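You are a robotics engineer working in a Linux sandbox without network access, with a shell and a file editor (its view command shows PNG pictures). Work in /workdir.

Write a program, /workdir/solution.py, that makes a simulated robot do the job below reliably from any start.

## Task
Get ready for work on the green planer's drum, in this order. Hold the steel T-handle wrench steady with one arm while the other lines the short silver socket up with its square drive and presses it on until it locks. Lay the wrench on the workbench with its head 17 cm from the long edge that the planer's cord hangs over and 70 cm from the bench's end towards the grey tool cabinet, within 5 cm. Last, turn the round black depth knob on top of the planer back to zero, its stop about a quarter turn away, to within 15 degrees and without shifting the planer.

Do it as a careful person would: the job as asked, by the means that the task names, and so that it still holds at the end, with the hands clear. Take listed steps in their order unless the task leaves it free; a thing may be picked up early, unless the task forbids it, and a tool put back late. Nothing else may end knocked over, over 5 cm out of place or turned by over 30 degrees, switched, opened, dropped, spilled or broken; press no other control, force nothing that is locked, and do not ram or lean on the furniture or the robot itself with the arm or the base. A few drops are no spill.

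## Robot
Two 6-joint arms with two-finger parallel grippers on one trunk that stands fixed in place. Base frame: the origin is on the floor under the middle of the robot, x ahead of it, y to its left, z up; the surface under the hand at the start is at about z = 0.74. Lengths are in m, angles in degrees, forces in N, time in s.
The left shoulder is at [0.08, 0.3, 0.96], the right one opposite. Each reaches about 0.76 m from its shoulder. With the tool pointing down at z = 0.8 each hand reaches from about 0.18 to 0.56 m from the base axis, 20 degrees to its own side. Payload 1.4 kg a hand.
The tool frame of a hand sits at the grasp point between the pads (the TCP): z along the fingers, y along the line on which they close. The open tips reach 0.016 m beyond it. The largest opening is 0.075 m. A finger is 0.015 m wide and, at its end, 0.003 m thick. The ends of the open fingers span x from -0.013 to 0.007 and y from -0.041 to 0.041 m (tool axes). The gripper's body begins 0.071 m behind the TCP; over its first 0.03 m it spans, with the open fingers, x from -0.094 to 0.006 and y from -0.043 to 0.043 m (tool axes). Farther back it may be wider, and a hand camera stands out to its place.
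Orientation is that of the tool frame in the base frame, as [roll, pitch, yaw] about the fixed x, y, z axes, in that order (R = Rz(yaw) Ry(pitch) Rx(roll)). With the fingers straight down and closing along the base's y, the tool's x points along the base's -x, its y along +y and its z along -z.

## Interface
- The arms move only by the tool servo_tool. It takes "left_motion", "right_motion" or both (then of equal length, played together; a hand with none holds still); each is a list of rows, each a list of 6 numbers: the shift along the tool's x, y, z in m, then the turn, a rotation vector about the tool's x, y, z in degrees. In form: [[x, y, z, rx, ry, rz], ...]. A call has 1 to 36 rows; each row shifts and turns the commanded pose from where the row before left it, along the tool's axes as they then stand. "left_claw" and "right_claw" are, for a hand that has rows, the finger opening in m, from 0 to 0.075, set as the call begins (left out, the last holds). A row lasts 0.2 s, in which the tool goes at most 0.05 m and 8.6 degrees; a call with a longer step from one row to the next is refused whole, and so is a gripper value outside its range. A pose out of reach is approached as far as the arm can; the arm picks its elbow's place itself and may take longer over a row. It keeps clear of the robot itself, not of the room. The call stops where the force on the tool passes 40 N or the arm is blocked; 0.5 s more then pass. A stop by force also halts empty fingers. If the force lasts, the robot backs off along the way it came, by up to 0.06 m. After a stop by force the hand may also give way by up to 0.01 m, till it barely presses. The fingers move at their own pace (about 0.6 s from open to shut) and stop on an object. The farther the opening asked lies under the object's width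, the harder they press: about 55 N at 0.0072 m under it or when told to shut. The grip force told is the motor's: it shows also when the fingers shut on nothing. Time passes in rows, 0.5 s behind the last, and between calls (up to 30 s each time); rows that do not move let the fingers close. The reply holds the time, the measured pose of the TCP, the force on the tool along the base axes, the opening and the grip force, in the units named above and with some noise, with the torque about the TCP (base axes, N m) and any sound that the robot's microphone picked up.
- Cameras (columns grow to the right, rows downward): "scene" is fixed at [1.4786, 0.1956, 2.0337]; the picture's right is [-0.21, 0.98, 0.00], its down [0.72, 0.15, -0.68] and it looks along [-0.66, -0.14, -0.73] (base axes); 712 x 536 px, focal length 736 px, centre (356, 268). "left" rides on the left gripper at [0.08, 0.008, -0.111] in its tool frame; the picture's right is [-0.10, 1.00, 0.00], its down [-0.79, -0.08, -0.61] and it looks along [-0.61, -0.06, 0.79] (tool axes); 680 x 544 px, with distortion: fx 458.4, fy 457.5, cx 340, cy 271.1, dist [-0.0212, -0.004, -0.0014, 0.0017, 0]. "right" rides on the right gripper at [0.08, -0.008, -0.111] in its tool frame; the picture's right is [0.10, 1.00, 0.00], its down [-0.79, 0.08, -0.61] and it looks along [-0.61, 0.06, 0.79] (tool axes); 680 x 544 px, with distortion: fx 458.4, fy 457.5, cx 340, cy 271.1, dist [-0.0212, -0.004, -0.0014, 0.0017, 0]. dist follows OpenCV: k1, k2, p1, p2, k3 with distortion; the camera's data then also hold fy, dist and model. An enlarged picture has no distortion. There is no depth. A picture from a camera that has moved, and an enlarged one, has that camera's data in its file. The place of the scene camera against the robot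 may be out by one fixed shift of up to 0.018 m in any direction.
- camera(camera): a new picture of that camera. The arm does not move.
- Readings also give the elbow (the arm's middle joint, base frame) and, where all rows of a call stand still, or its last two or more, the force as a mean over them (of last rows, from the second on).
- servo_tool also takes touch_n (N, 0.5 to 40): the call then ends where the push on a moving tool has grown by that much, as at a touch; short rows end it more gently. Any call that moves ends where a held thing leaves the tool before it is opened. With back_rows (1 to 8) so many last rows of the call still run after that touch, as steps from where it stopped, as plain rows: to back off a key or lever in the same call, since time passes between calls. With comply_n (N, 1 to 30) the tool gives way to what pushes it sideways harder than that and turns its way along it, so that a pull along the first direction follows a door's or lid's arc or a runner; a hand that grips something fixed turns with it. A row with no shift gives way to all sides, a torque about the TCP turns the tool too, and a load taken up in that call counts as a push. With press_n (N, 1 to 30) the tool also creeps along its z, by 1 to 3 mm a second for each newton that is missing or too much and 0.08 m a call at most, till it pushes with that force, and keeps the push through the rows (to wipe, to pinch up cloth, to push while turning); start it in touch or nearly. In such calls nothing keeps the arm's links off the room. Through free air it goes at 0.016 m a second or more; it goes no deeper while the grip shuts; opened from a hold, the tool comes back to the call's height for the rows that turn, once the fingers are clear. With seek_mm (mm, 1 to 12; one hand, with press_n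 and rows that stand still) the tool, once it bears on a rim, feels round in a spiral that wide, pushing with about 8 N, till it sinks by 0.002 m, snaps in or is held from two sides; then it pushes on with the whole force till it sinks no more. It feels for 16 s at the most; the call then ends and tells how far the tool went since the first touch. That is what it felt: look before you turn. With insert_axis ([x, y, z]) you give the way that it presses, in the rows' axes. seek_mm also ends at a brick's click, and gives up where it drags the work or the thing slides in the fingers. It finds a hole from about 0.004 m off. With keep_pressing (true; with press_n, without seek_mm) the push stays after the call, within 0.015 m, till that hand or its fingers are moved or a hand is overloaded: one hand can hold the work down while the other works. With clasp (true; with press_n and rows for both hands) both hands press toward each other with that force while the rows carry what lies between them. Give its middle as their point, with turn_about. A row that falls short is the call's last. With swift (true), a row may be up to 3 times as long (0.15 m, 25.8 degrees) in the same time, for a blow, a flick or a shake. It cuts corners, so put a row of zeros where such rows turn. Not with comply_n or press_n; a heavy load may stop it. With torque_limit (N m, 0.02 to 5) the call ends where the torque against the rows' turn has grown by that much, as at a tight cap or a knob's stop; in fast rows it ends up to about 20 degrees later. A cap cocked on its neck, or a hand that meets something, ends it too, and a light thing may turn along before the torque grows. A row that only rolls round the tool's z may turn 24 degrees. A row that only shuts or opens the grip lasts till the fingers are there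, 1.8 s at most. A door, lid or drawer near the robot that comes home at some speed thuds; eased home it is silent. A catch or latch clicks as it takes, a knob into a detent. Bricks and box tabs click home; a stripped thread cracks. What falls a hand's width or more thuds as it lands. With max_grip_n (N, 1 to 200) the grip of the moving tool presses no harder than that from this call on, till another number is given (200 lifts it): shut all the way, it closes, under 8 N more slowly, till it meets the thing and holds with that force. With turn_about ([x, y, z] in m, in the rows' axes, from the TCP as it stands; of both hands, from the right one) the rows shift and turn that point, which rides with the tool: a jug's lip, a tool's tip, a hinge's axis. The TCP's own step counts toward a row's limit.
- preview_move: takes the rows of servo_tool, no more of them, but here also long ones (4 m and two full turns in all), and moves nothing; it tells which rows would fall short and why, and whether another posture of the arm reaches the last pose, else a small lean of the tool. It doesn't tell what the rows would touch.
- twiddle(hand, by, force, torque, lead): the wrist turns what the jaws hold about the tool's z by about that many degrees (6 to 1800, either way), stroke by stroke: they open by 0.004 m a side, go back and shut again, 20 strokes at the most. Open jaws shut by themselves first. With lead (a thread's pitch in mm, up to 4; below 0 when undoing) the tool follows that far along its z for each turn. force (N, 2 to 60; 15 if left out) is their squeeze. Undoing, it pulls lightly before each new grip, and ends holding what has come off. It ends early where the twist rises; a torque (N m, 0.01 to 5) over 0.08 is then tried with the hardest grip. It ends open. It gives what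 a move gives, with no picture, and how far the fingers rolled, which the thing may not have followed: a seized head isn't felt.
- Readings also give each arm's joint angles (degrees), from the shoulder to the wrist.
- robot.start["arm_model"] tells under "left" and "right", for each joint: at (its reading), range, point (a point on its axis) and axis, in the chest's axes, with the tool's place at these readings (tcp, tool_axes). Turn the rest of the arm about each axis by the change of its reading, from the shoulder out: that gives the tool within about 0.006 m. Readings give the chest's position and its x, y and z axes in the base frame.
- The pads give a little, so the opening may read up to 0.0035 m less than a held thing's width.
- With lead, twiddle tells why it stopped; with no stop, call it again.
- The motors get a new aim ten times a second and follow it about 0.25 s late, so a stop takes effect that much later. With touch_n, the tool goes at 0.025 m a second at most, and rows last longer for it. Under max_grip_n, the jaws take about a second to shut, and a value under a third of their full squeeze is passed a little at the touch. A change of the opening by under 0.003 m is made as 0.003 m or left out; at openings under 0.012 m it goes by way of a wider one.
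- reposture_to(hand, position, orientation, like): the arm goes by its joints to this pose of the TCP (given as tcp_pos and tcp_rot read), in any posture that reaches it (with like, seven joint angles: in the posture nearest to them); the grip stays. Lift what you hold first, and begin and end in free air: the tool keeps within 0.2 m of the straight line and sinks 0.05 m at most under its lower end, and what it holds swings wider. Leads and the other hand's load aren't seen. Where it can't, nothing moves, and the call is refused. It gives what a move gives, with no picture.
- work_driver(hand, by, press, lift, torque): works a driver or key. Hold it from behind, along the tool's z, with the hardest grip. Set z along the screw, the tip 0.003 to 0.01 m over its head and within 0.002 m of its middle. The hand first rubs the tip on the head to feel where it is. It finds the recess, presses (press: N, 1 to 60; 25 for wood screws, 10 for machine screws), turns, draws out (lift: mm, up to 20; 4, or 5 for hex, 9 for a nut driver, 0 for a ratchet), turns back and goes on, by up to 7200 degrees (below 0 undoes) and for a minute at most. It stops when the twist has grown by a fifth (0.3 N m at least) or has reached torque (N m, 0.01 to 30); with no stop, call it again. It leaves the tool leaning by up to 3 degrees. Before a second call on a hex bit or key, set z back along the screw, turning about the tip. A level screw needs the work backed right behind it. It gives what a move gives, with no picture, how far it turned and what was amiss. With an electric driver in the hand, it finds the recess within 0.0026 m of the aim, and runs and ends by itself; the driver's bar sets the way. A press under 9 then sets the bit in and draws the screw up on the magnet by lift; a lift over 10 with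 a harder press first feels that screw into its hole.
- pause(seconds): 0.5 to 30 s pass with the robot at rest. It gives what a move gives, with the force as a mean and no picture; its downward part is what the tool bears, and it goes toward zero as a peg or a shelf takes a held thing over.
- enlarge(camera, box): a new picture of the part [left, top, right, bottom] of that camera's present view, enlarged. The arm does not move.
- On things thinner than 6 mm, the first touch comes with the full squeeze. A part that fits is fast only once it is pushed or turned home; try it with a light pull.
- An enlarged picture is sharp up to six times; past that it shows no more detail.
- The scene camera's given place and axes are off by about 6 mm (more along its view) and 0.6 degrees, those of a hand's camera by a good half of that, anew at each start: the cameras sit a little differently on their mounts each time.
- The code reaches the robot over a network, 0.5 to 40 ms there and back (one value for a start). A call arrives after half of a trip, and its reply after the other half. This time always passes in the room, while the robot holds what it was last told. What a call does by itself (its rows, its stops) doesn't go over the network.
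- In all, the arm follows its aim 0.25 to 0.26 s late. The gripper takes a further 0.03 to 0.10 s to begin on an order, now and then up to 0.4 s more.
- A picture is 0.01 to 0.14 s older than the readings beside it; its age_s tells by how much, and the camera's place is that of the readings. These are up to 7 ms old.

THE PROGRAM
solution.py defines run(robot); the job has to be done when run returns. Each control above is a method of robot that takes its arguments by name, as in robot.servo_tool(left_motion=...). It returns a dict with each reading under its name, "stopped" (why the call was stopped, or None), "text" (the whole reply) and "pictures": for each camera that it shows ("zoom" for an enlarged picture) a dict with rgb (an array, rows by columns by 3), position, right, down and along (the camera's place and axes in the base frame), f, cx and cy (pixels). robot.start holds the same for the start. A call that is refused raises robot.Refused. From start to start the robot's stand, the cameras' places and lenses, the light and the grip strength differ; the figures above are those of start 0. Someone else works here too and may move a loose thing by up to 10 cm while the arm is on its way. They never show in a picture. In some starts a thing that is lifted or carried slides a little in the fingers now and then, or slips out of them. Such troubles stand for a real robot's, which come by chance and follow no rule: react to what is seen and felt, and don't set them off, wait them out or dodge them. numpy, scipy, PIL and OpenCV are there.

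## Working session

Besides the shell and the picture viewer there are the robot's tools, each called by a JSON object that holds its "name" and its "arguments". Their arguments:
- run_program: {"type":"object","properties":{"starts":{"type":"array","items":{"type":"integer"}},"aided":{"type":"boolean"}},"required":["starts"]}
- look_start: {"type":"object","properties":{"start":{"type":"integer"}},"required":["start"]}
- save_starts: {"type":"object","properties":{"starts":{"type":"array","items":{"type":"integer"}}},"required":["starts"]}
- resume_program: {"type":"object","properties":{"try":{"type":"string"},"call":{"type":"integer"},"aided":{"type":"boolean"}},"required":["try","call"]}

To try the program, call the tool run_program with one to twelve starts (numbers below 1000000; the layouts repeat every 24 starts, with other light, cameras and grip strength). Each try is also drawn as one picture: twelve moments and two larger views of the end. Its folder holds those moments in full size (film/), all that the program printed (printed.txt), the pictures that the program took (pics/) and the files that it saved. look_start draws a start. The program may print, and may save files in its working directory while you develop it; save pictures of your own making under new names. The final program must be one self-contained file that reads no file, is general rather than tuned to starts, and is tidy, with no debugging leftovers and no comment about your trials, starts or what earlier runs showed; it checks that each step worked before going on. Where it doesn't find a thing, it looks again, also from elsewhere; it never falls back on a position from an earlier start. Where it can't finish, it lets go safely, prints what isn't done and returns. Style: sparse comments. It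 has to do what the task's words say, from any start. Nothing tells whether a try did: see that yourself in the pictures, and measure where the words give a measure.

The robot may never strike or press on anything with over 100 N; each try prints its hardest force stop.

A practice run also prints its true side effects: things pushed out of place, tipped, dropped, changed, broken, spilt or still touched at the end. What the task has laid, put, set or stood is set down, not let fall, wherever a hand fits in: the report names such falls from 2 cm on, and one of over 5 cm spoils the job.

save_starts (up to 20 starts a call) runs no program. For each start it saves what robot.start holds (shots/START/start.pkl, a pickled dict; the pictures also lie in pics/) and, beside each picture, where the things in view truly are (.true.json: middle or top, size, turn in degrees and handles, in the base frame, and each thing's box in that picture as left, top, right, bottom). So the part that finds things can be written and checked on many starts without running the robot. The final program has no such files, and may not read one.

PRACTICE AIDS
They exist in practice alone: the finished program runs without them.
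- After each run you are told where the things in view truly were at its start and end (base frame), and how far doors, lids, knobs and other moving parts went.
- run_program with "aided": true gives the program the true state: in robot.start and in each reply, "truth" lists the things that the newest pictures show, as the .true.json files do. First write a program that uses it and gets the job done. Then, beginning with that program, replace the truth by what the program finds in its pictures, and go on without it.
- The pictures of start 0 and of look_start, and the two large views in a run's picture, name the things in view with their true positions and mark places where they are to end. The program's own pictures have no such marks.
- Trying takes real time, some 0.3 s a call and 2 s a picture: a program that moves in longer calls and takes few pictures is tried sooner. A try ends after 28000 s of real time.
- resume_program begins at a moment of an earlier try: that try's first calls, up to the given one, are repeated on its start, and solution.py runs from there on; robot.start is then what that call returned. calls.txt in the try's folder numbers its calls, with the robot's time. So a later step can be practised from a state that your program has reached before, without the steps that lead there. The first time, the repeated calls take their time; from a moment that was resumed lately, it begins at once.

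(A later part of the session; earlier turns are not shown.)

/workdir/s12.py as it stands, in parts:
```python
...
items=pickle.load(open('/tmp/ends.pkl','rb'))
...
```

{"name": "run_program", "arguments": {"starts": [943207,712734,968438,343022,868075,509742,537185,600732,456909,226083,88724,123948]}}

```text
start 943207: the program ran to its end; ended at 277 s after 129 calls; force stops 0; side effects: none; picture: runs/049_start943207/film.png
truly, at the start (base frame, m): sliding t-handle middle [0.543, -0.107, 0.781], turned -45.0 degrees; workbench middle top [0.55, 0.08, 0.74], turned -90.0 degrees; planer depth knob middle [0.631, 0.272, 0.814], turned to 90.0 degrees (shut 0.0, open 240.0); ten millimetre socket middle [0.47, -0.25, 0.762], turned -90.0 degrees; try square middle [0.381, 0.434, 0.744], turned 48.0 degrees; t-handle bar middle [0.543, -0.104, 0.788], slid to -0.0 (shut 0.115, open -0.111); planer front shoe middle [0.631, 0.278, 0.744], slid to 0.0007 (shut 0.0, open 0.002); electric planer middle [0.625, 0.409, 0.813], turned -90.0 degrees; steel parts dish middle [0.55, -0.1, 0.761], turned -90.0 degrees; wax tin lid middle [0.55, -0.6, 0.767], turned -90.0 degrees; wax tin middle [0.55, -0.6, 0.755], turned -90.0 degrees; clamp bolt middle [0.698, 0.099, 0.745], turned -64.0 degrees
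truly, at the end (base frame, m): sliding t-handle middle [0.424, 0.025, 0.751], turned -4.0 degrees; workbench middle top [0.55, 0.08, 0.74], turned -90.0 degrees; planer depth knob middle [0.63, 0.272, 0.814], turned to 0.0 degrees (shut 0.0, open 240.0); try square middle [0.383, 0.435, 0.744], turned 48.0 degrees; ten millimetre socket middle [0.426, 0.055, 0.751], turned -4.0 degrees; planer drum middle [0.63, 0.34, 0.765], turned to 2.7 degrees (shut 0.0, open 360.0); electric planer middle [0.624, 0.409, 0.813], turned -90.0 degrees; planer front shoe middle [0.63, 0.278, 0.744], slid to 0.0 (shut 0.0, open 0.002); steel parts dish middle [0.55, -0.1, 0.761], turned -90.0 degrees; t-handle bar middle [0.421, 0.019, 0.751], slid to -0.0004 (shut 0.115, open -0.111); wax tin lid middle [0.55, -0.6, 0.767], turned -90.0 degrees; wax tin middle [0.55, -0.6, 0.755], turned -90.0 degrees; clamp bolt middle [0.698, 0.099, 0.745], turned -64.0 degrees
truly, parts that move: planer depth knob turns from 0 (shut) to 240 (open) degrees: 90 at the start, -0 to 90 on the way, 0 at the end; t-handle bar slides from 115 (shut) to -111 (open) mm: -0 at the start, -0.4 to -0 on the way, -0.4 at the end; planer front shoe slides from 0 (shut) to 2 (open) mm: 0.7 at the start, 0 to 0.7 on the way, 0 at the end; planer drum turns from 0 (shut) to 360 (open) degrees: 2.1 at the start, 2.1 to 2.7 on the way, 2.7 at the end

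start 712734: the program ran to its end; ended at 262 s after 120 calls; force stops 0; side effects: none; picture: runs/049_start712734/film.png
truly, at the start (base frame, m): sliding t-handle middle [0.543, -0.157, 0.781], turned -45.0 degrees; workbench middle top [0.55, 0.03, 0.74], turned -90.0 degrees; planer depth knob middle [0.633, 0.222, 0.814], turned to 90.0 degrees (shut 0.0, open 240.0); ten millimetre socket middle [0.47, -0.3, 0.762], turned -90.0 degrees; try square middle [0.381, 0.384, 0.744], turned 48.0 degrees; t-handle bar middle [0.543, -0.154, 0.788], slid to -0.0 (shut 0.115, open -0.111); steel parts dish middle [0.55, -0.15, 0.761], turned -90.0 degrees; electric planer middle [0.624, 0.358, 0.813], turned -89.0 degrees; planer front shoe middle [0.633, 0.228, 0.744], slid to 0.0007 (shut 0.0, open 0.002); wax tin lid middle [0.55, -0.65, 0.767], turned -90.0 degrees; wax tin middle [0.55, -0.65, 0.755], turned -90.0 degrees; clamp bolt middle [0.698, 0.049, 0.745], turned -64.0 degrees
truly, at the end (base frame, m): sliding t-handle middle [0.415, -0.01, 0.751], turned -6.0 degrees; workbench middle top [0.55, 0.03, 0.74], turned -90.0 degrees; planer depth knob middle [0.634, 0.221, 0.814], turned to 0.0 degrees (shut 0.0, open 240.0); try square middle [0.383, 0.386, 0.744], turned 48.0 degrees; steel parts dish middle [0.55, -0.15, 0.761], turned -90.0 degrees; electric planer middle [0.624, 0.358, 0.813], turned -89.0 degrees; planer drum middle [0.632, 0.289, 0.765], turned to 3.1 degrees (shut 0.0, open 360.0); planer front shoe middle [0.633, 0.227, 0.744], slid to 0.0 (shut 0.0, open 0.002); t-handle bar middle [0.411, -0.017, 0.751], slid to -0.0013 (shut 0.115, open -0.111); ten millimetre socket middle [0.418, 0.02, 0.751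], turned -6.0 degrees; wax tin lid middle [0.55, -0.65, 0.767], turned -90.0 degrees; wax tin middle [0.55, -0.65, 0.755], turned -90.0 degrees
truly, parts that move: planer depth knob turns from 0 (shut) to 240 (open) degrees: 90 at the start, -0 to 90 on the way, 0 at the end; t-handle bar slides from 115 (shut) to -111 (open) mm: -0 at the start, -1.3 to -0 on the way, -1.3 at the end; planer front shoe slides from 0 (shut) to 2 (open) mm: 0.7 at the start, 0 to 0.7 on the way, 0 at the end; planer drum turns from 0 (shut) to 360 (open) degrees: 1.9 at the start, 1.9 to 3.1 on the way, 3.1 at the end

start 968438: the program ran to its end; ended at 381 s after 157 calls; force stops 0; side effects: none; picture: runs/049_start968438/film.png
truly, at the start (base frame, m): sliding t-handle middle [0.493, -0.107, 0.781], turned -45.0 degrees; workbench middle top [0.5, 0.08, 0.74], turned -90.0 degrees; planer depth knob middle [0.583, 0.272, 0.814], turned to 90.0 degrees (shut 0.0, open 240.0); ten millimetre socket middle [0.42, -0.25, 0.762], turned -90.0 degrees; try square middle [0.331, 0.434, 0.744], turned 48.0 degrees; planer front shoe middle [0.583, 0.278, 0.744], slid to 0.0007 (shut 0.0, open 0.002); electric planer middle [0.575, 0.408, 0.813], turned -89.0 degrees; t-handle bar middle [0.493, -0.104, 0.788], slid to -0.0 (shut 0.115, open -0.111); steel parts dish middle [0.5, -0.1, 0.761], turned -90.0 degrees; wax tin lid middle [0.5, -0.6, 0.767], turned -90.0 degrees; clamp bolt middle [0.648, 0.099, 0.745], turned -64.0 degrees
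truly, at the end (base frame, m): sliding t-handle middle [0.37, 0.025, 0.751], turned -5.0 degrees; workbench middle top [0.5, 0.08, 0.74], turned -90.0 degrees; planer depth knob middle [0.583, 0.272, 0.814], turned to 0.1 degrees (shut 0.0, open 240.0); try square middle [0.333, 0.436, 0.744], turned 48.0 degrees; electric planer middle [0.575, 0.408, 0.813], turned -89.0 degrees; planer front shoe middle [0.583, 0.278, 0.744], slid to 0.0 (shut 0.0, open 0.002); steel parts dish middle [0.5, -0.1, 0.761], turned -90.0 degrees; ten millimetre socket middle [0.372, 0.055, 0.751], turned -4.0 degrees; t-handle bar middle [0.367, 0.019, 0.751], slid to -0.0003 (shut 0.115, open -0.111); wax tin lid middle [0.5, -0.6, 0.767], turned -90.0 degrees; wax tin middle [0.5, -0.6, 0.755], turned -90.0 degrees; clamp bolt middle [0.648, 0.099, 0.745], turned -64.0 degrees
truly, parts that move: planer depth knob turns from 0 (shut) to 240 (open) degrees: 90 at the start, -0 to 90 on the way, 0.1 at the end; planer front shoe slides from 0 (shut) to 2 (open) mm: 0.7 at the start, 0 to 0.7 on the way, 0 at the end; t-handle bar slides from 115 (shut) to -111 (open) mm: -0 at the start, -0.4 to -0 on the way, -0.3 at the end; planer drum turns from 0 (shut) to 360 (open) degrees: 3.8 at the start, 3.8 to 4.2 on the way, 4.2 at the end

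start 343022: the program ran to its end; ended at 262 s after 120 calls; force stops 0; side effects: none; picture: runs/049_start343022/film.png
truly, at the start (base frame, m): sliding t-handle middle [0.493, -0.107, 0.781], turned -45.0 degrees; workbench middle top [0.5, 0.08, 0.74], turned -90.0 degrees; planer depth knob middle [0.583, 0.272, 0.814], turned to 90.0 degrees (shut 0.0, open 240.0); ten millimetre socket middle [0.42, -0.25, 0.762], turned -90.0 degrees; try square middle [0.331, 0.434, 0.744], turned 48.0 degrees; planer front shoe middle [0.583, 0.278, 0.744], slid to 0.0007 (shut 0.0, open 0.002); t-handle bar middle [0.493, -0.104, 0.788], slid to -0.0 (shut 0.115, open -0.111); electric planer middle [0.575, 0.408, 0.813], turned -89.0 degrees; steel parts dish middle [0.5, -0.1, 0.761], turned -90.0 degrees; wax tin lid middle [0.5, -0.6, 0.767], turned -90.0 degrees; wax tin middle [0.5, -0.6, 0.755], turned -90.0 degrees; clamp bolt middle [0.648, 0.099, 0.745], turned -64.0 degrees
truly, at the end (base frame, m): sliding t-handle middle [0.372, 0.022, 0.751], turned -5.0 degrees; workbench middle top [0.5, 0.08, 0.74], turned -90.0 degrees; planer depth knob middle [0.583, 0.272, 0.814], turned to 0.0 degrees (shut 0.0, open 240.0); try square middle [0.333, 0.435, 0.744], turned 48.0 degrees; second clamp plate middle [0.582, 0.334, 0.785], turned 91.0 degrees; planer drum middle [0.582, 0.34, 0.765], turned to 3.4 degrees (shut 0.0, open 360.0); electric planer middle [0.575, 0.408, 0.813], turned -89.0 degrees; planer front shoe middle [0.583, 0.278, 0.744], slid to 0.0 (shut 0.0, open 0.002); steel parts dish middle [0.5, -0.1, 0.761], turned -90.0 degrees; ten millimetre socket middle [0.375, 0.052, 0.751], turned -5.0 degrees;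 t-handle bar middle [0.369, 0.016, 0.751], slid to -0.0005 (shut 0.115, open -0.111); wax tin lid middle [0.5, -0.6, 0.767], turned -90.0 degrees; wax tin middle [0.5, -0.6, 0.755], turned -90.0 degrees; clamp bolt middle [0.648, 0.099, 0.745], turned -64.0 degrees
truly, parts that move: planer depth knob turns from 0 (shut) to 240 (open) degrees: 90 at the start, -0 to 90 on the way, 0 at the end; planer front shoe slides from 0 (shut) to 2 (open) mm: 0.7 at the start, 0 to 0.7 on the way, 0 at the end; t-handle bar slides from 115 (shut) to -111 (open) mm: -0 at the start, -0.5 to -0 on the way, -0.5 at the end; planer drum turns from 0 (shut) to 360 (open) degrees: 2.8 at the start, 2.8 to 3.4 on the way, 3.4 at the end

start 868075: the program ran to its end; ended at 284 s after 132 calls; force stops 0; side effects: none; picture: runs/049_start868075/film.png
truly, at the start (base frame, m): sliding t-handle middle [0.493, -0.107, 0.781], turned -45.0 degrees; workbench middle top [0.5, 0.08, 0.74], turned -90.0 degrees; planer depth knob middle [0.583, 0.272, 0.814], turned to 90.0 degrees (shut 0.0, open 240.0); ten millimetre socket middle [0.42, -0.25, 0.762], turned -90.0 degrees; try square middle [0.331, 0.434, 0.744], turned 48.0 degrees; planer front shoe middle [0.583, 0.278, 0.744], slid to 0.0007 (shut 0.0, open 0.002); electric planer middle [0.575, 0.408, 0.813], turned -89.0 degrees; t-handle bar middle [0.493, -0.104, 0.788], slid to -0.0 (shut 0.115, open -0.111); steel parts dish middle [0.5, -0.1, 0.761], turned -90.0 degrees; wax tin lid middle [0.5, -0.6, 0.767], turned -90.0 degrees; wax tin middle [0.5, -0.6, 0.755], turned -90.0 degrees; clamp bolt middle [0.648, 0.099, 0.745], turned -64.0 degrees
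truly, at the end (base frame, m): sliding t-handle middle [0.37, 0.022, 0.751], turned -4.0 degrees; workbench middle top [0.5, 0.08, 0.74], turned -90.0 degrees; planer depth knob middle [0.583, 0.272, 0.814], turned to 0.0 degrees (shut 0.0, open 240.0); try square middle [0.333, 0.435, 0.744], turned 48.0 degrees; electric planer middle [0.575, 0.408, 0.813], turned -89.0 degrees; planer front shoe middle [0.583, 0.278, 0.744], slid to 0.0 (shut 0.0, open 0.002); steel parts dish middle [0.5, -0.1, 0.761], turned -90.0 degrees; ten millimetre socket middle [0.372, 0.053, 0.751], turned -4.0 degrees; t-handle bar middle [0.367, 0.016, 0.751], slid to -0.0004 (shut 0.115, open -0.111); wax tin lid middle [0.5, -0.6, 0.767], turned -90.0 degrees; wax tin middle [0.5, -0.6, 0.755], turned -90.0 degrees; clamp bolt middle [0.648, 0.099, 0.745], turned -64.0 degrees
truly, parts that move: planer depth knob turns from 0 (shut) to 240 (open) degrees: 90 at the start, -0 to 90 on the way, 0 at the end; planer front shoe slides from 0 (shut) to 2 (open) mm: 0.7 at the start, 0 to 0.7 on the way, 0 at the end; t-handle bar slides from 115 (shut) to -111 (open) mm: -0 at the start, -0.5 to -0 on the way, -0.4 at the end; planer drum turns from 0 (shut) to 360 (open) degrees: 3 at the start, 3 to 3.4 on the way, 3.4 at the end

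start 509742: the program ran to its end; ended at 277 s after 127 calls; force stops 0; side effects: none; picture: runs/049_start509742/film.png
truly, at the start (base frame, m): sliding t-handle middle [0.543, -0.157, 0.781], turned -45.0 degrees; workbench middle top [0.55, 0.03, 0.74], turned -90.0 degrees; planer depth knob middle [0.633, 0.222, 0.814], turned to 90.0 degrees (shut 0.0, open 240.0); ten millimetre socket middle [0.47, -0.3, 0.762], turned -90.0 degrees; try square middle [0.381, 0.384, 0.744], turned 48.0 degrees; t-handle bar middle [0.543, -0.154, 0.788], slid to -0.0 (shut 0.115, open -0.111); steel parts dish middle [0.55, -0.15, 0.761], turned -90.0 degrees; electric planer middle [0.624, 0.358, 0.813], turned -89.0 degrees; planer front shoe middle [0.633, 0.228, 0.744], slid to 0.0007 (shut 0.0, open 0.002); wax tin lid middle [0.55, -0.65, 0.767], turned -90.0 degrees; wax tin middle [0.55, -0.65, 0.755], turned -90.0 degrees; clamp bolt middle [0.698, 0.049, 0.745], turned -64.0 degrees
truly, at the end (base frame, m): sliding t-handle middle [0.42, -0.013, 0.751], turned -6.0 degrees; workbench middle top [0.55, 0.03, 0.74], turned -90.0 degrees; planer depth knob middle [0.633, 0.222, 0.814], turned to 0.0 degrees (shut 0.0, open 240.0); try square middle [0.384, 0.386, 0.744], turned 48.0 degrees; steel parts dish middle [0.55, -0.15, 0.761], turned -90.0 degrees; electric planer middle [0.624, 0.358, 0.813], turned -89.0 degrees; planer front shoe middle [0.633, 0.227, 0.744], slid to 0.0 (shut 0.0, open 0.002); t-handle bar middle [0.416, -0.02, 0.751], slid to -0.0005 (shut 0.115, open -0.111); ten millimetre socket middle [0.423, 0.017, 0.751], turned -5.0 degrees; wax tin lid middle [0.55, -0.65, 0.767], turned -90.0 degrees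; wax tin middle [0.55, -0.65, 0.755], turned -90.0 degrees
truly, parts that move: planer depth knob turns from 0 (shut) to 240 (open) degrees: 90 at the start, -0 to 90 on the way, 0 at the end; t-handle bar slides from 115 (shut) to -111 (open) mm: -0 at the start, -0.7 to -0 on the way, -0.5 at the end; planer front shoe slides from 0 (shut) to 2 (open) mm: 0.7 at the start, 0 to 0.7 on the way, 0 at the end; planer drum turns from 0 (shut) to 360 (open) degrees: 2 at the start, 2 to 2 on the way, 2 at the end

start 537185: the program ran to its end; ended at 273 s after 127 calls; force stops 0; side effects: none; picture: runs/049_start537185/film.png
truly, at the start (base frame, m): sliding t-handle middle [0.493, -0.107, 0.781], turned -45.0 degrees; workbench middle top [0.5, 0.08, 0.74], turned -90.0 degrees; planer depth knob middle [0.583, 0.272, 0.814], turned to 90.0 degrees (shut 0.0, open 240.0); ten millimetre socket middle [0.42, -0.25, 0.762], turned -90.0 degrees; try square middle [0.331, 0.434, 0.744], turned 48.0 degrees; planer front shoe middle [0.583, 0.278, 0.744], slid to 0.0007 (shut 0.0, open 0.002); electric planer middle [0.575, 0.408, 0.813], turned -89.0 degrees; t-handle bar middle [0.493, -0.104, 0.788], slid to -0.0 (shut 0.115, open -0.111); steel parts dish middle [0.5, -0.1, 0.761], turned -90.0 degrees; wax tin lid middle [0.5, -0.6, 0.767], turned -90.0 degrees; wax tin middle [0.5, -0.6, 0.755], turned -90.0 degrees; clamp bolt middle [0.648, 0.099, 0.745], turned -64.0 degrees
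truly, at the end (base frame, m): sliding t-handle middle [0.371, 0.038, 0.751], turned -4.0 degrees; workbench middle top [0.5, 0.08, 0.74], turned -90.0 degrees; planer depth knob middle [0.584, 0.272, 0.814], turned to 0.0 degrees (shut 0.0, open 240.0); try square middle [0.333, 0.435, 0.744], turned 48.0 degrees; electric planer middle [0.575, 0.408, 0.813], turned -89.0 degrees; planer front shoe middle [0.583, 0.277, 0.744], slid to 0.0 (shut 0.0, open 0.002); ten millimetre socket middle [0.373, 0.068, 0.751], turned -4.0 degrees; steel parts dish middle [0.5, -0.1, 0.761], turned -90.0 degrees; t-handle bar middle [0.369, 0.031, 0.751], slid to 0.0007 (shut 0.115, open -0.111); wax tin lid middle [0.5, -0.6, 0.767], turned -90.0 degrees; wax tin middle [0.5, -0.6, 0.755], turned -90.0 degrees; clamp bolt middle [0.648, 0.099, 0.745], turned -64.0 degrees
truly, parts that move: planer depth knob turns from 0 (shut) to 240 (open) degrees: 90 at the start, -0 to 90 on the way, 0 at the end; planer front shoe slides from 0 (shut) to 2 (open) mm: 0.7 at the start, 0 to 0.7 on the way, 0 at the end; t-handle bar slides from 115 (shut) to -111 (open) mm: -0 at the start, -0 to 0.7 on the way, 0.7 at the end; planer drum turns from 0 (shut) to 360 (open) degrees: 2.9 at the start, 2.9 to 3.3 on the way, 3.3 at the end

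start 600732: the program ran to its end; ended at 261 s after 121 calls; force stops 0; side effects: none; picture: runs/049_start600732/film.png
truly, at the start (base frame, m): sliding t-handle middle [0.493, -0.107, 0.781], turned -45.0 degrees; workbench middle top [0.5, 0.08, 0.74], turned -90.0 degrees; planer depth knob middle [0.583, 0.272, 0.814], turned to 90.0 degrees (shut 0.0, open 240.0); ten millimetre socket middle [0.42, -0.25, 0.762], turned -90.0 degrees; try square middle [0.331, 0.434, 0.744], turned 48.0 degrees; planer front shoe middle [0.583, 0.278, 0.744], slid to 0.0007 (shut 0.0, open 0.002); t-handle bar middle [0.493, -0.104, 0.788], slid to -0.0 (shut 0.115, open -0.111); electric planer middle [0.575, 0.408, 0.813], turned -89.0 degrees; steel parts dish middle [0.5, -0.1, 0.761], turned -90.0 degrees; wax tin lid middle [0.5, -0.6, 0.767], turned -90.0 degrees; wax tin middle [0.5, -0.6, 0.755], turned -90.0 degrees; clamp bolt middle [0.648, 0.099, 0.745], turned -64.0 degrees
truly, at the end (base frame, m): sliding t-handle middle [0.372, 0.03, 0.751], turned -3.0 degrees; workbench middle top [0.5, 0.08, 0.74], turned -90.0 degrees; planer depth knob middle [0.583, 0.272, 0.814], turned to 0.0 degrees (shut 0.0, open 240.0); try square middle [0.333, 0.435, 0.744], turned 48.0 degrees; electric planer middle [0.575, 0.408, 0.813], turned -89.0 degrees; planer front shoe middle [0.583, 0.278, 0.744], slid to 0.0 (shut 0.0, open 0.002); steel parts dish middle [0.5, -0.1, 0.761], turned -90.0 degrees; ten millimetre socket middle [0.373, 0.06, 0.751], turned 177.0 degrees; t-handle bar middle [0.368, 0.023, 0.751], slid to -0.0013 (shut 0.115, open -0.111); wax tin lid middle [0.5, -0.6, 0.767], turned -90.0 degrees; wax tin middle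 [0.5, -0.6, 0.755], turned -90.0 degrees; clamp bolt middle [0.648, 0.099, 0.745], turned -64.0 degrees
truly, parts that move: planer depth knob turns from 0 (shut) to 240 (open) degrees: 90 at the start, -0 to 90 on the way, 0 at the end; planer front shoe slides from 0 (shut) to 2 (open) mm: 0.7 at the start, 0 to 0.7 on the way, 0 at the end; t-handle bar slides from 115 (shut) to -111 (open) mm: -0 at the start, -1.4 to -0 on the way, -1.3 at the end; planer trigger slides from 0 (shut) to 7 (open) mm: -0 at the start, -0 to -0 on the way, -0 at the end; planer drum turns from 0 (shut) to 360 (open) degrees: 2.9 at the start, 2.9 to 3.2 on the way, 3.2 at the end

start 456909: the program ran to its end; ended at 272 s after 127 calls; force stops 0; side effects: none; picture: runs/049_start456909/film.png
truly, at the start (base frame, m): sliding t-handle middle [0.493, -0.107, 0.781], turned -45.0 degrees; workbench middle top [0.5, 0.08, 0.74], turned -90.0 degrees; planer depth knob middle [0.583, 0.272, 0.814], turned to 90.0 degrees (shut 0.0, open 240.0); ten millimetre socket middle [0.42, -0.25, 0.762], turned -90.0 degrees; try square middle [0.331, 0.434, 0.744], turned 48.0 degrees; planer front shoe middle [0.583, 0.278, 0.744], slid to 0.0007 (shut 0.0, open 0.002); t-handle bar middle [0.493, -0.104, 0.788], slid to -0.0 (shut 0.115, open -0.111); electric planer middle [0.575, 0.408, 0.813], turned -89.0 degrees; steel parts dish middle [0.5, -0.1, 0.761], turned -90.0 degrees; wax tin lid middle [0.5, -0.6, 0.767], turned -90.0 degrees; wax tin middle [0.5, -0.6, 0.755], turned -90.0 degrees; clamp bolt middle [0.648, 0.099, 0.745], turned -64.0 degrees
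truly, at the end (base frame, m): sliding t-handle middle [0.367, 0.029, 0.751], turned -10.0 degrees; workbench middle top [0.5, 0.08, 0.74], turned -90.0 degrees; planer depth knob middle [0.583, 0.272, 0.814], turned to 0.0 degrees (shut 0.0, open 240.0); try square middle [0.333, 0.435, 0.744], turned 48.0 degrees; electric planer middle [0.575, 0.408, 0.813], turned -89.0 degrees; planer front shoe middle [0.583, 0.278, 0.744], slid to 0.0 (shut 0.0, open 0.002); steel parts dish middle [0.5, -0.1, 0.761], turned -90.0 degrees; ten millimetre socket middle [0.372, 0.058, 0.751], turned -10.0 degrees; t-handle bar middle [0.363, 0.022, 0.751], slid to -0.0004 (shut 0.115, open -0.111); wax tin lid middle [0.5, -0.6, 0.767], turned -90.0 degrees; wax tin middle [0.5, -0.6, 0.755], turned -90.0 degrees; clamp bolt middle [0.648, 0.099, 0.745], turned -64.0 degrees
truly, parts that move: planer depth knob turns from 0 (shut) to 240 (open) degrees: 90 at the start, -0 to 90 on the way, 0 at the end; planer front shoe slides from 0 (shut) to 2 (open) mm: 0.7 at the start, 0 to 0.7 on the way, 0 at the end; t-handle bar slides from 115 (shut) to -111 (open) mm: -0 at the start, -0.5 to -0 on the way, -0.4 at the end; planer drum turns from 0 (shut) to 360 (open) degrees: 3 at the start, 3 to 3.3 on the way, 3.3 at the end

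start 226083: the program ran to its end; ended at 272 s after 125 calls; force stops 0; side effects: none; picture: runs/049_start226083/film.png
truly, at the start (base frame, m): sliding t-handle middle [0.543, -0.157, 0.781], turned -45.0 degrees; workbench middle top [0.55, 0.03, 0.74], turned -90.0 degrees; planer depth knob middle [0.633, 0.222, 0.814], turned to 90.0 degrees (shut 0.0, open 240.0); ten millimetre socket middle [0.47, -0.3, 0.762], turned -90.0 degrees; try square middle [0.381, 0.384, 0.744], turned 48.0 degrees; t-handle bar middle [0.543, -0.154, 0.788], slid to -0.0 (shut 0.115, open -0.111); steel parts dish middle [0.55, -0.15, 0.761], turned -90.0 degrees; electric planer middle [0.624, 0.358, 0.813], turned -89.0 degrees; planer front shoe middle [0.633, 0.228, 0.744], slid to 0.0007 (shut 0.0, open 0.002); wax tin lid middle [0.55, -0.65, 0.767], turned -90.0 degrees; wax tin middle [0.55, -0.65, 0.755], turned -90.0 degrees; clamp bolt middle [0.698, 0.049, 0.745], turned -64.0 degrees
truly, at the end (base frame, m): sliding t-handle middle [0.415, -0.021, 0.751], turned -7.0 degrees; workbench middle top [0.55, 0.03, 0.74], turned -90.0 degrees; planer depth knob middle [0.633, 0.221, 0.814], turned to 0.0 degrees (shut 0.0, open 240.0); try square middle [0.384, 0.386, 0.744], turned 48.0 degrees; steel parts dish middle [0.55, -0.15, 0.761], turned -90.0 degrees; electric planer middle [0.624, 0.358, 0.813], turned -89.0 degrees; t-handle bar middle [0.412, -0.027, 0.751], slid to -0.0001 (shut 0.115, open -0.111); planer front shoe middle [0.633, 0.227, 0.744], slid to 0.0 (shut 0.0, open 0.002); ten millimetre socket middle [0.419, 0.009, 0.751], turned -6.0 degrees; wax tin lid middle [0.55, -0.65, 0.767], turned -90.0 degrees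; wax tin middle [0.55, -0.65, 0.755], turned -90.0 degrees
truly, parts that move: planer depth knob turns from 0 (shut) to 240 (open) degrees: 90 at the start, -0 to 90 on the way, 0 at the end; t-handle bar slides from 115 (shut) to -111 (open) mm: -0 at the start, -0.4 to -0 on the way, -0.1 at the end; planer front shoe slides from 0 (shut) to 2 (open) mm: 0.7 at the start, 0 to 0.7 on the way, 0 at the end; planer drum turns from 0 (shut) to 360 (open) degrees: 1.9 at the start, 1.9 to 3.1 on the way, 3.1 at the end

start 88724: the program ran to its end; ended at 265 s after 123 calls; force stops 0; side effects: none; picture: runs/049_start88724/film.png
truly, at the start (base frame, m): sliding t-handle middle [0.493, -0.107, 0.781], turned -45.0 degrees; workbench middle top [0.5, 0.08, 0.74], turned -90.0 degrees; planer depth knob middle [0.583, 0.272, 0.814], turned to 90.0 degrees (shut 0.0, open 240.0); ten millimetre socket middle [0.42, -0.25, 0.762], turned -90.0 degrees; try square middle [0.331, 0.434, 0.744], turned 48.0 degrees; planer front shoe middle [0.583, 0.278, 0.744], slid to 0.0007 (shut 0.0, open 0.002); t-handle bar middle [0.493, -0.104, 0.788], slid to -0.0 (shut 0.115, open -0.111); electric planer middle [0.575, 0.408, 0.813], turned -89.0 degrees; steel parts dish middle [0.5, -0.1, 0.761], turned -90.0 degrees; wax tin lid middle [0.5, -0.6, 0.767], turned -90.0 degrees; wax tin middle [0.5, -0.6, 0.755], turned -90.0 degrees; clamp bolt middle [0.648, 0.099, 0.745], turned -64.0 degrees
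truly, at the end (base frame, m): sliding t-handle middle [0.369, 0.047, 0.751], turned -9.0 degrees; workbench middle top [0.5, 0.08, 0.74], turned -90.0 degrees; planer depth knob middle [0.584, 0.272, 0.814], turned to 0.0 degrees (shut 0.0, open 240.0); try square middle [0.333, 0.435, 0.744], turned 48.0 degrees; electric planer middle [0.575, 0.408, 0.813], turned -89.0 degrees; planer front shoe middle [0.583, 0.278, 0.744], slid to 0.0 (shut 0.0, open 0.002); ten millimetre socket middle [0.374, 0.077, 0.751], turned -9.0 degrees; steel parts dish middle [0.5, -0.1, 0.761], turned -90.0 degrees; t-handle bar middle [0.365, 0.041, 0.751], slid to -0.0011 (shut 0.115, open -0.111); wax tin lid middle [0.5, -0.6, 0.767], turned -90.0 degrees; wax tin middle [0.5, -0.6, 0.755], turned -90.0 degrees; clamp bolt middle [0.648, 0.099, 0.745], turned -64.0 degrees
truly, parts that move: planer depth knob turns from 0 (shut) to 240 (open) degrees: 90 at the start, -0 to 90 on the way, 0 at the end; planer front shoe slides from 0 (shut) to 2 (open) mm: 0.7 at the start, 0 to 0.7 on the way, 0 at the end; t-handle bar slides from 115 (shut) to -111 (open) mm: -0 at the start, -1.1 to -0 on the way, -1.1 at the end; planer drum turns from 0 (shut) to 360 (open) degrees: 2.9 at the start, 2.9 to 3.3 on the way, 3.3 at the end

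start 123948: the program ran to its end; ended at 271 s after 124 calls; force stops 0; side effects: none; picture: runs/049_start123948/film.png
truly, at the start (base frame, m): sliding t-handle middle [0.493, -0.107, 0.781], turned -45.0 degrees; workbench middle top [0.5, 0.08, 0.74], turned -90.0 degrees; planer depth knob middle [0.583, 0.272, 0.814], turned to 90.0 degrees (shut 0.0, open 240.0); ten millimetre socket middle [0.42, -0.25, 0.762], turned -90.0 degrees; try square middle [0.331, 0.434, 0.744], turned 48.0 degrees; planer front shoe middle [0.583, 0.278, 0.744], slid to 0.0007 (shut 0.0, open 0.002); t-handle bar middle [0.493, -0.104, 0.788], slid to -0.0 (shut 0.115, open -0.111); electric planer middle [0.575, 0.408, 0.813], turned -89.0 degrees; steel parts dish middle [0.5, -0.1, 0.761], turned -90.0 degrees; wax tin lid middle [0.5, -0.6, 0.767], turned -90.0 degrees; wax tin middle [0.5, -0.6, 0.755], turned -90.0 degrees; clamp bolt middle [0.648, 0.099, 0.745], turned -64.0 degrees
truly, at the end (base frame, m): sliding t-handle middle [0.37, 0.029, 0.751], turned -2.0 degrees; workbench middle top [0.5, 0.08, 0.74], turned -90.0 degrees; planer depth knob middle [0.583, 0.272, 0.814], turned to 0.0 degrees (shut 0.0, open 240.0); try square middle [0.333, 0.435, 0.744], turned 48.0 degrees; electric planer middle [0.575, 0.408, 0.813], turned -89.0 degrees; planer front shoe middle [0.583, 0.278, 0.744], slid to 0.0 (shut 0.0, open 0.002); steel parts dish middle [0.5, -0.1, 0.761], turned -90.0 degrees; ten millimetre socket middle [0.371, 0.059, 0.751], turned -2.0 degrees; t-handle bar middle [0.367, 0.022, 0.751], slid to -0.0007 (shut 0.115, open -0.111); wax tin lid middle [0.5, -0.6, 0.767], turned -90.0 degrees; wax tin middle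 [0.5, -0.6, 0.755], turned -90.0 degrees; clamp bolt middle [0.648, 0.099, 0.745], turned -64.0 degrees
truly, parts that move: planer depth knob turns from 0 (shut) to 240 (open) degrees: 90 at the start, -0 to 90 on the way, 0 at the end; planer front shoe slides from 0 (shut) to 2 (open) mm: 0.7 at the start, 0 to 0.7 on the way, 0 at the end; t-handle bar slides from 115 (shut) to -111 (open) mm: -0 at the start, -0.7 to 0.1 on the way, -0.7 at the end; planer drum turns from 0 (shut) to 360 (open) degrees: 3 at the start, 3 to 3.3 on the way, 3.3 at the end
```

```bash
cd /workdir && wc -c runs/049_*/printed.txt && python - <<'E'
import numpy as np
# start: (goal, head, socket)
d={943207:((.42,.03),(.424,.025),(.426,.055)),712734:((.42,-.02),(.415,-.010),(.418,.020)),968438:((.37,.03),(.370,.025),(.372,.055)),
343022:((.37,.03),(.372,.022),(.375,.052)),868075:((.37,.03),(.370,.022),(.372,.053)),509742:((.42,-.02),(.420,-.013),(.423,.017)),
537185:((.37,.03),(.371,.038),(.373,.068)),600732:((.37,.03),(.372,.030),(.373,.060)),456909:((.37,.03),(.367,.029),(.372,.058)),
226083:((.42,-.02),(.415,-.021),(.419,.009)),88724:((.37,.03),(.369,.047),(.374,.077)),123948:((.37,.03),(.370,.029),(.371,.059))}
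for k,(g,h,s) in d.items():
    g,h,s=map(np.array,(g,h,s)); print(k,'miss mm',round(1000*np.linalg.norm(h-g)),'socket-head mm',round(1000*np.linalg.norm(s-h),1))
import cv2,glob
ims=[]
for k in d:
    im=cv2.imread(f'runs/049_start{k}/film.png')[600:1000,40:600]
    im=cv2.resize(im,(420,300),interpolation=cv2.INTER_AREA); cv2.putText(im,str(k),(5,20),0,0.7,(0,255,255),2); ims.append(im)
cv2.imwrite('/tmp/ends_049.png',np.vstack([np.hstack(ims[i:i+4]) for i in range(0,12,4)]))
E
md5sum solution.py
```

```text
0 runs/049_start123948/printed.txt
0 runs/049_start226083/printed.txt
0 runs/049_start343022/printed.txt
0 runs/049_start456909/printed.txt
0 runs/049_start509742/printed.txt
0 runs/049_start537185/printed.txt
0 runs/049_start600732/printed.txt
0 runs/049_start712734/printed.txt
0 runs/049_start868075/printed.txt
0 runs/049_start88724/printed.txt
0 runs/049_start943207/printed.txt
0 runs/049_start968438/printed.txt
0 total
943207 miss mm 6 socket-head mm 30.1
712734 miss mm 11 socket-head mm 30.1
968438 miss mm 5 socket-head mm 30.1
343022 miss mm 8 socket-head mm 30.1
868075 miss mm 8 socket-head mm 31.1
509742 miss mm 7 socket-head mm 30.1
537185 miss mm 8 socket-head mm 30.1
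600732 miss mm 2 socket-head mm 30.0
456909 miss mm 3 socket-head mm 29.4
226083 miss mm 5 socket-head mm 30.3
88724 miss mm 17 socket-head mm 30.4
123948 miss mm 1 socket-head mm 30.0
b9ef896cec293b3734ebc1d4da483d8a  solution.py
```

View /tmp/ends_049.png

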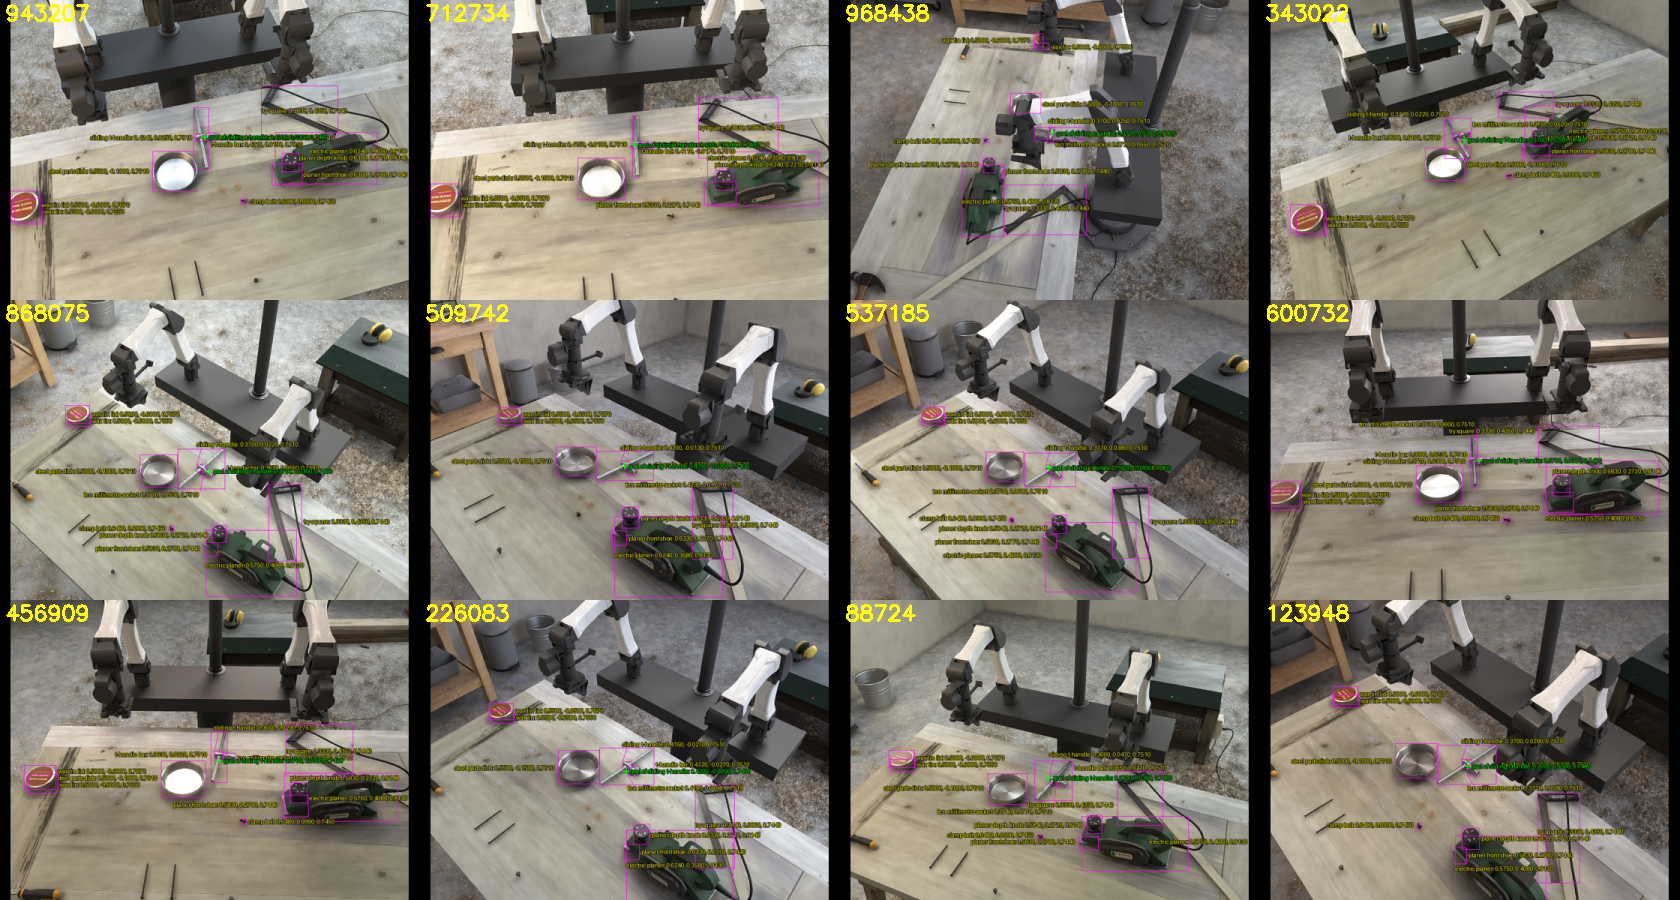

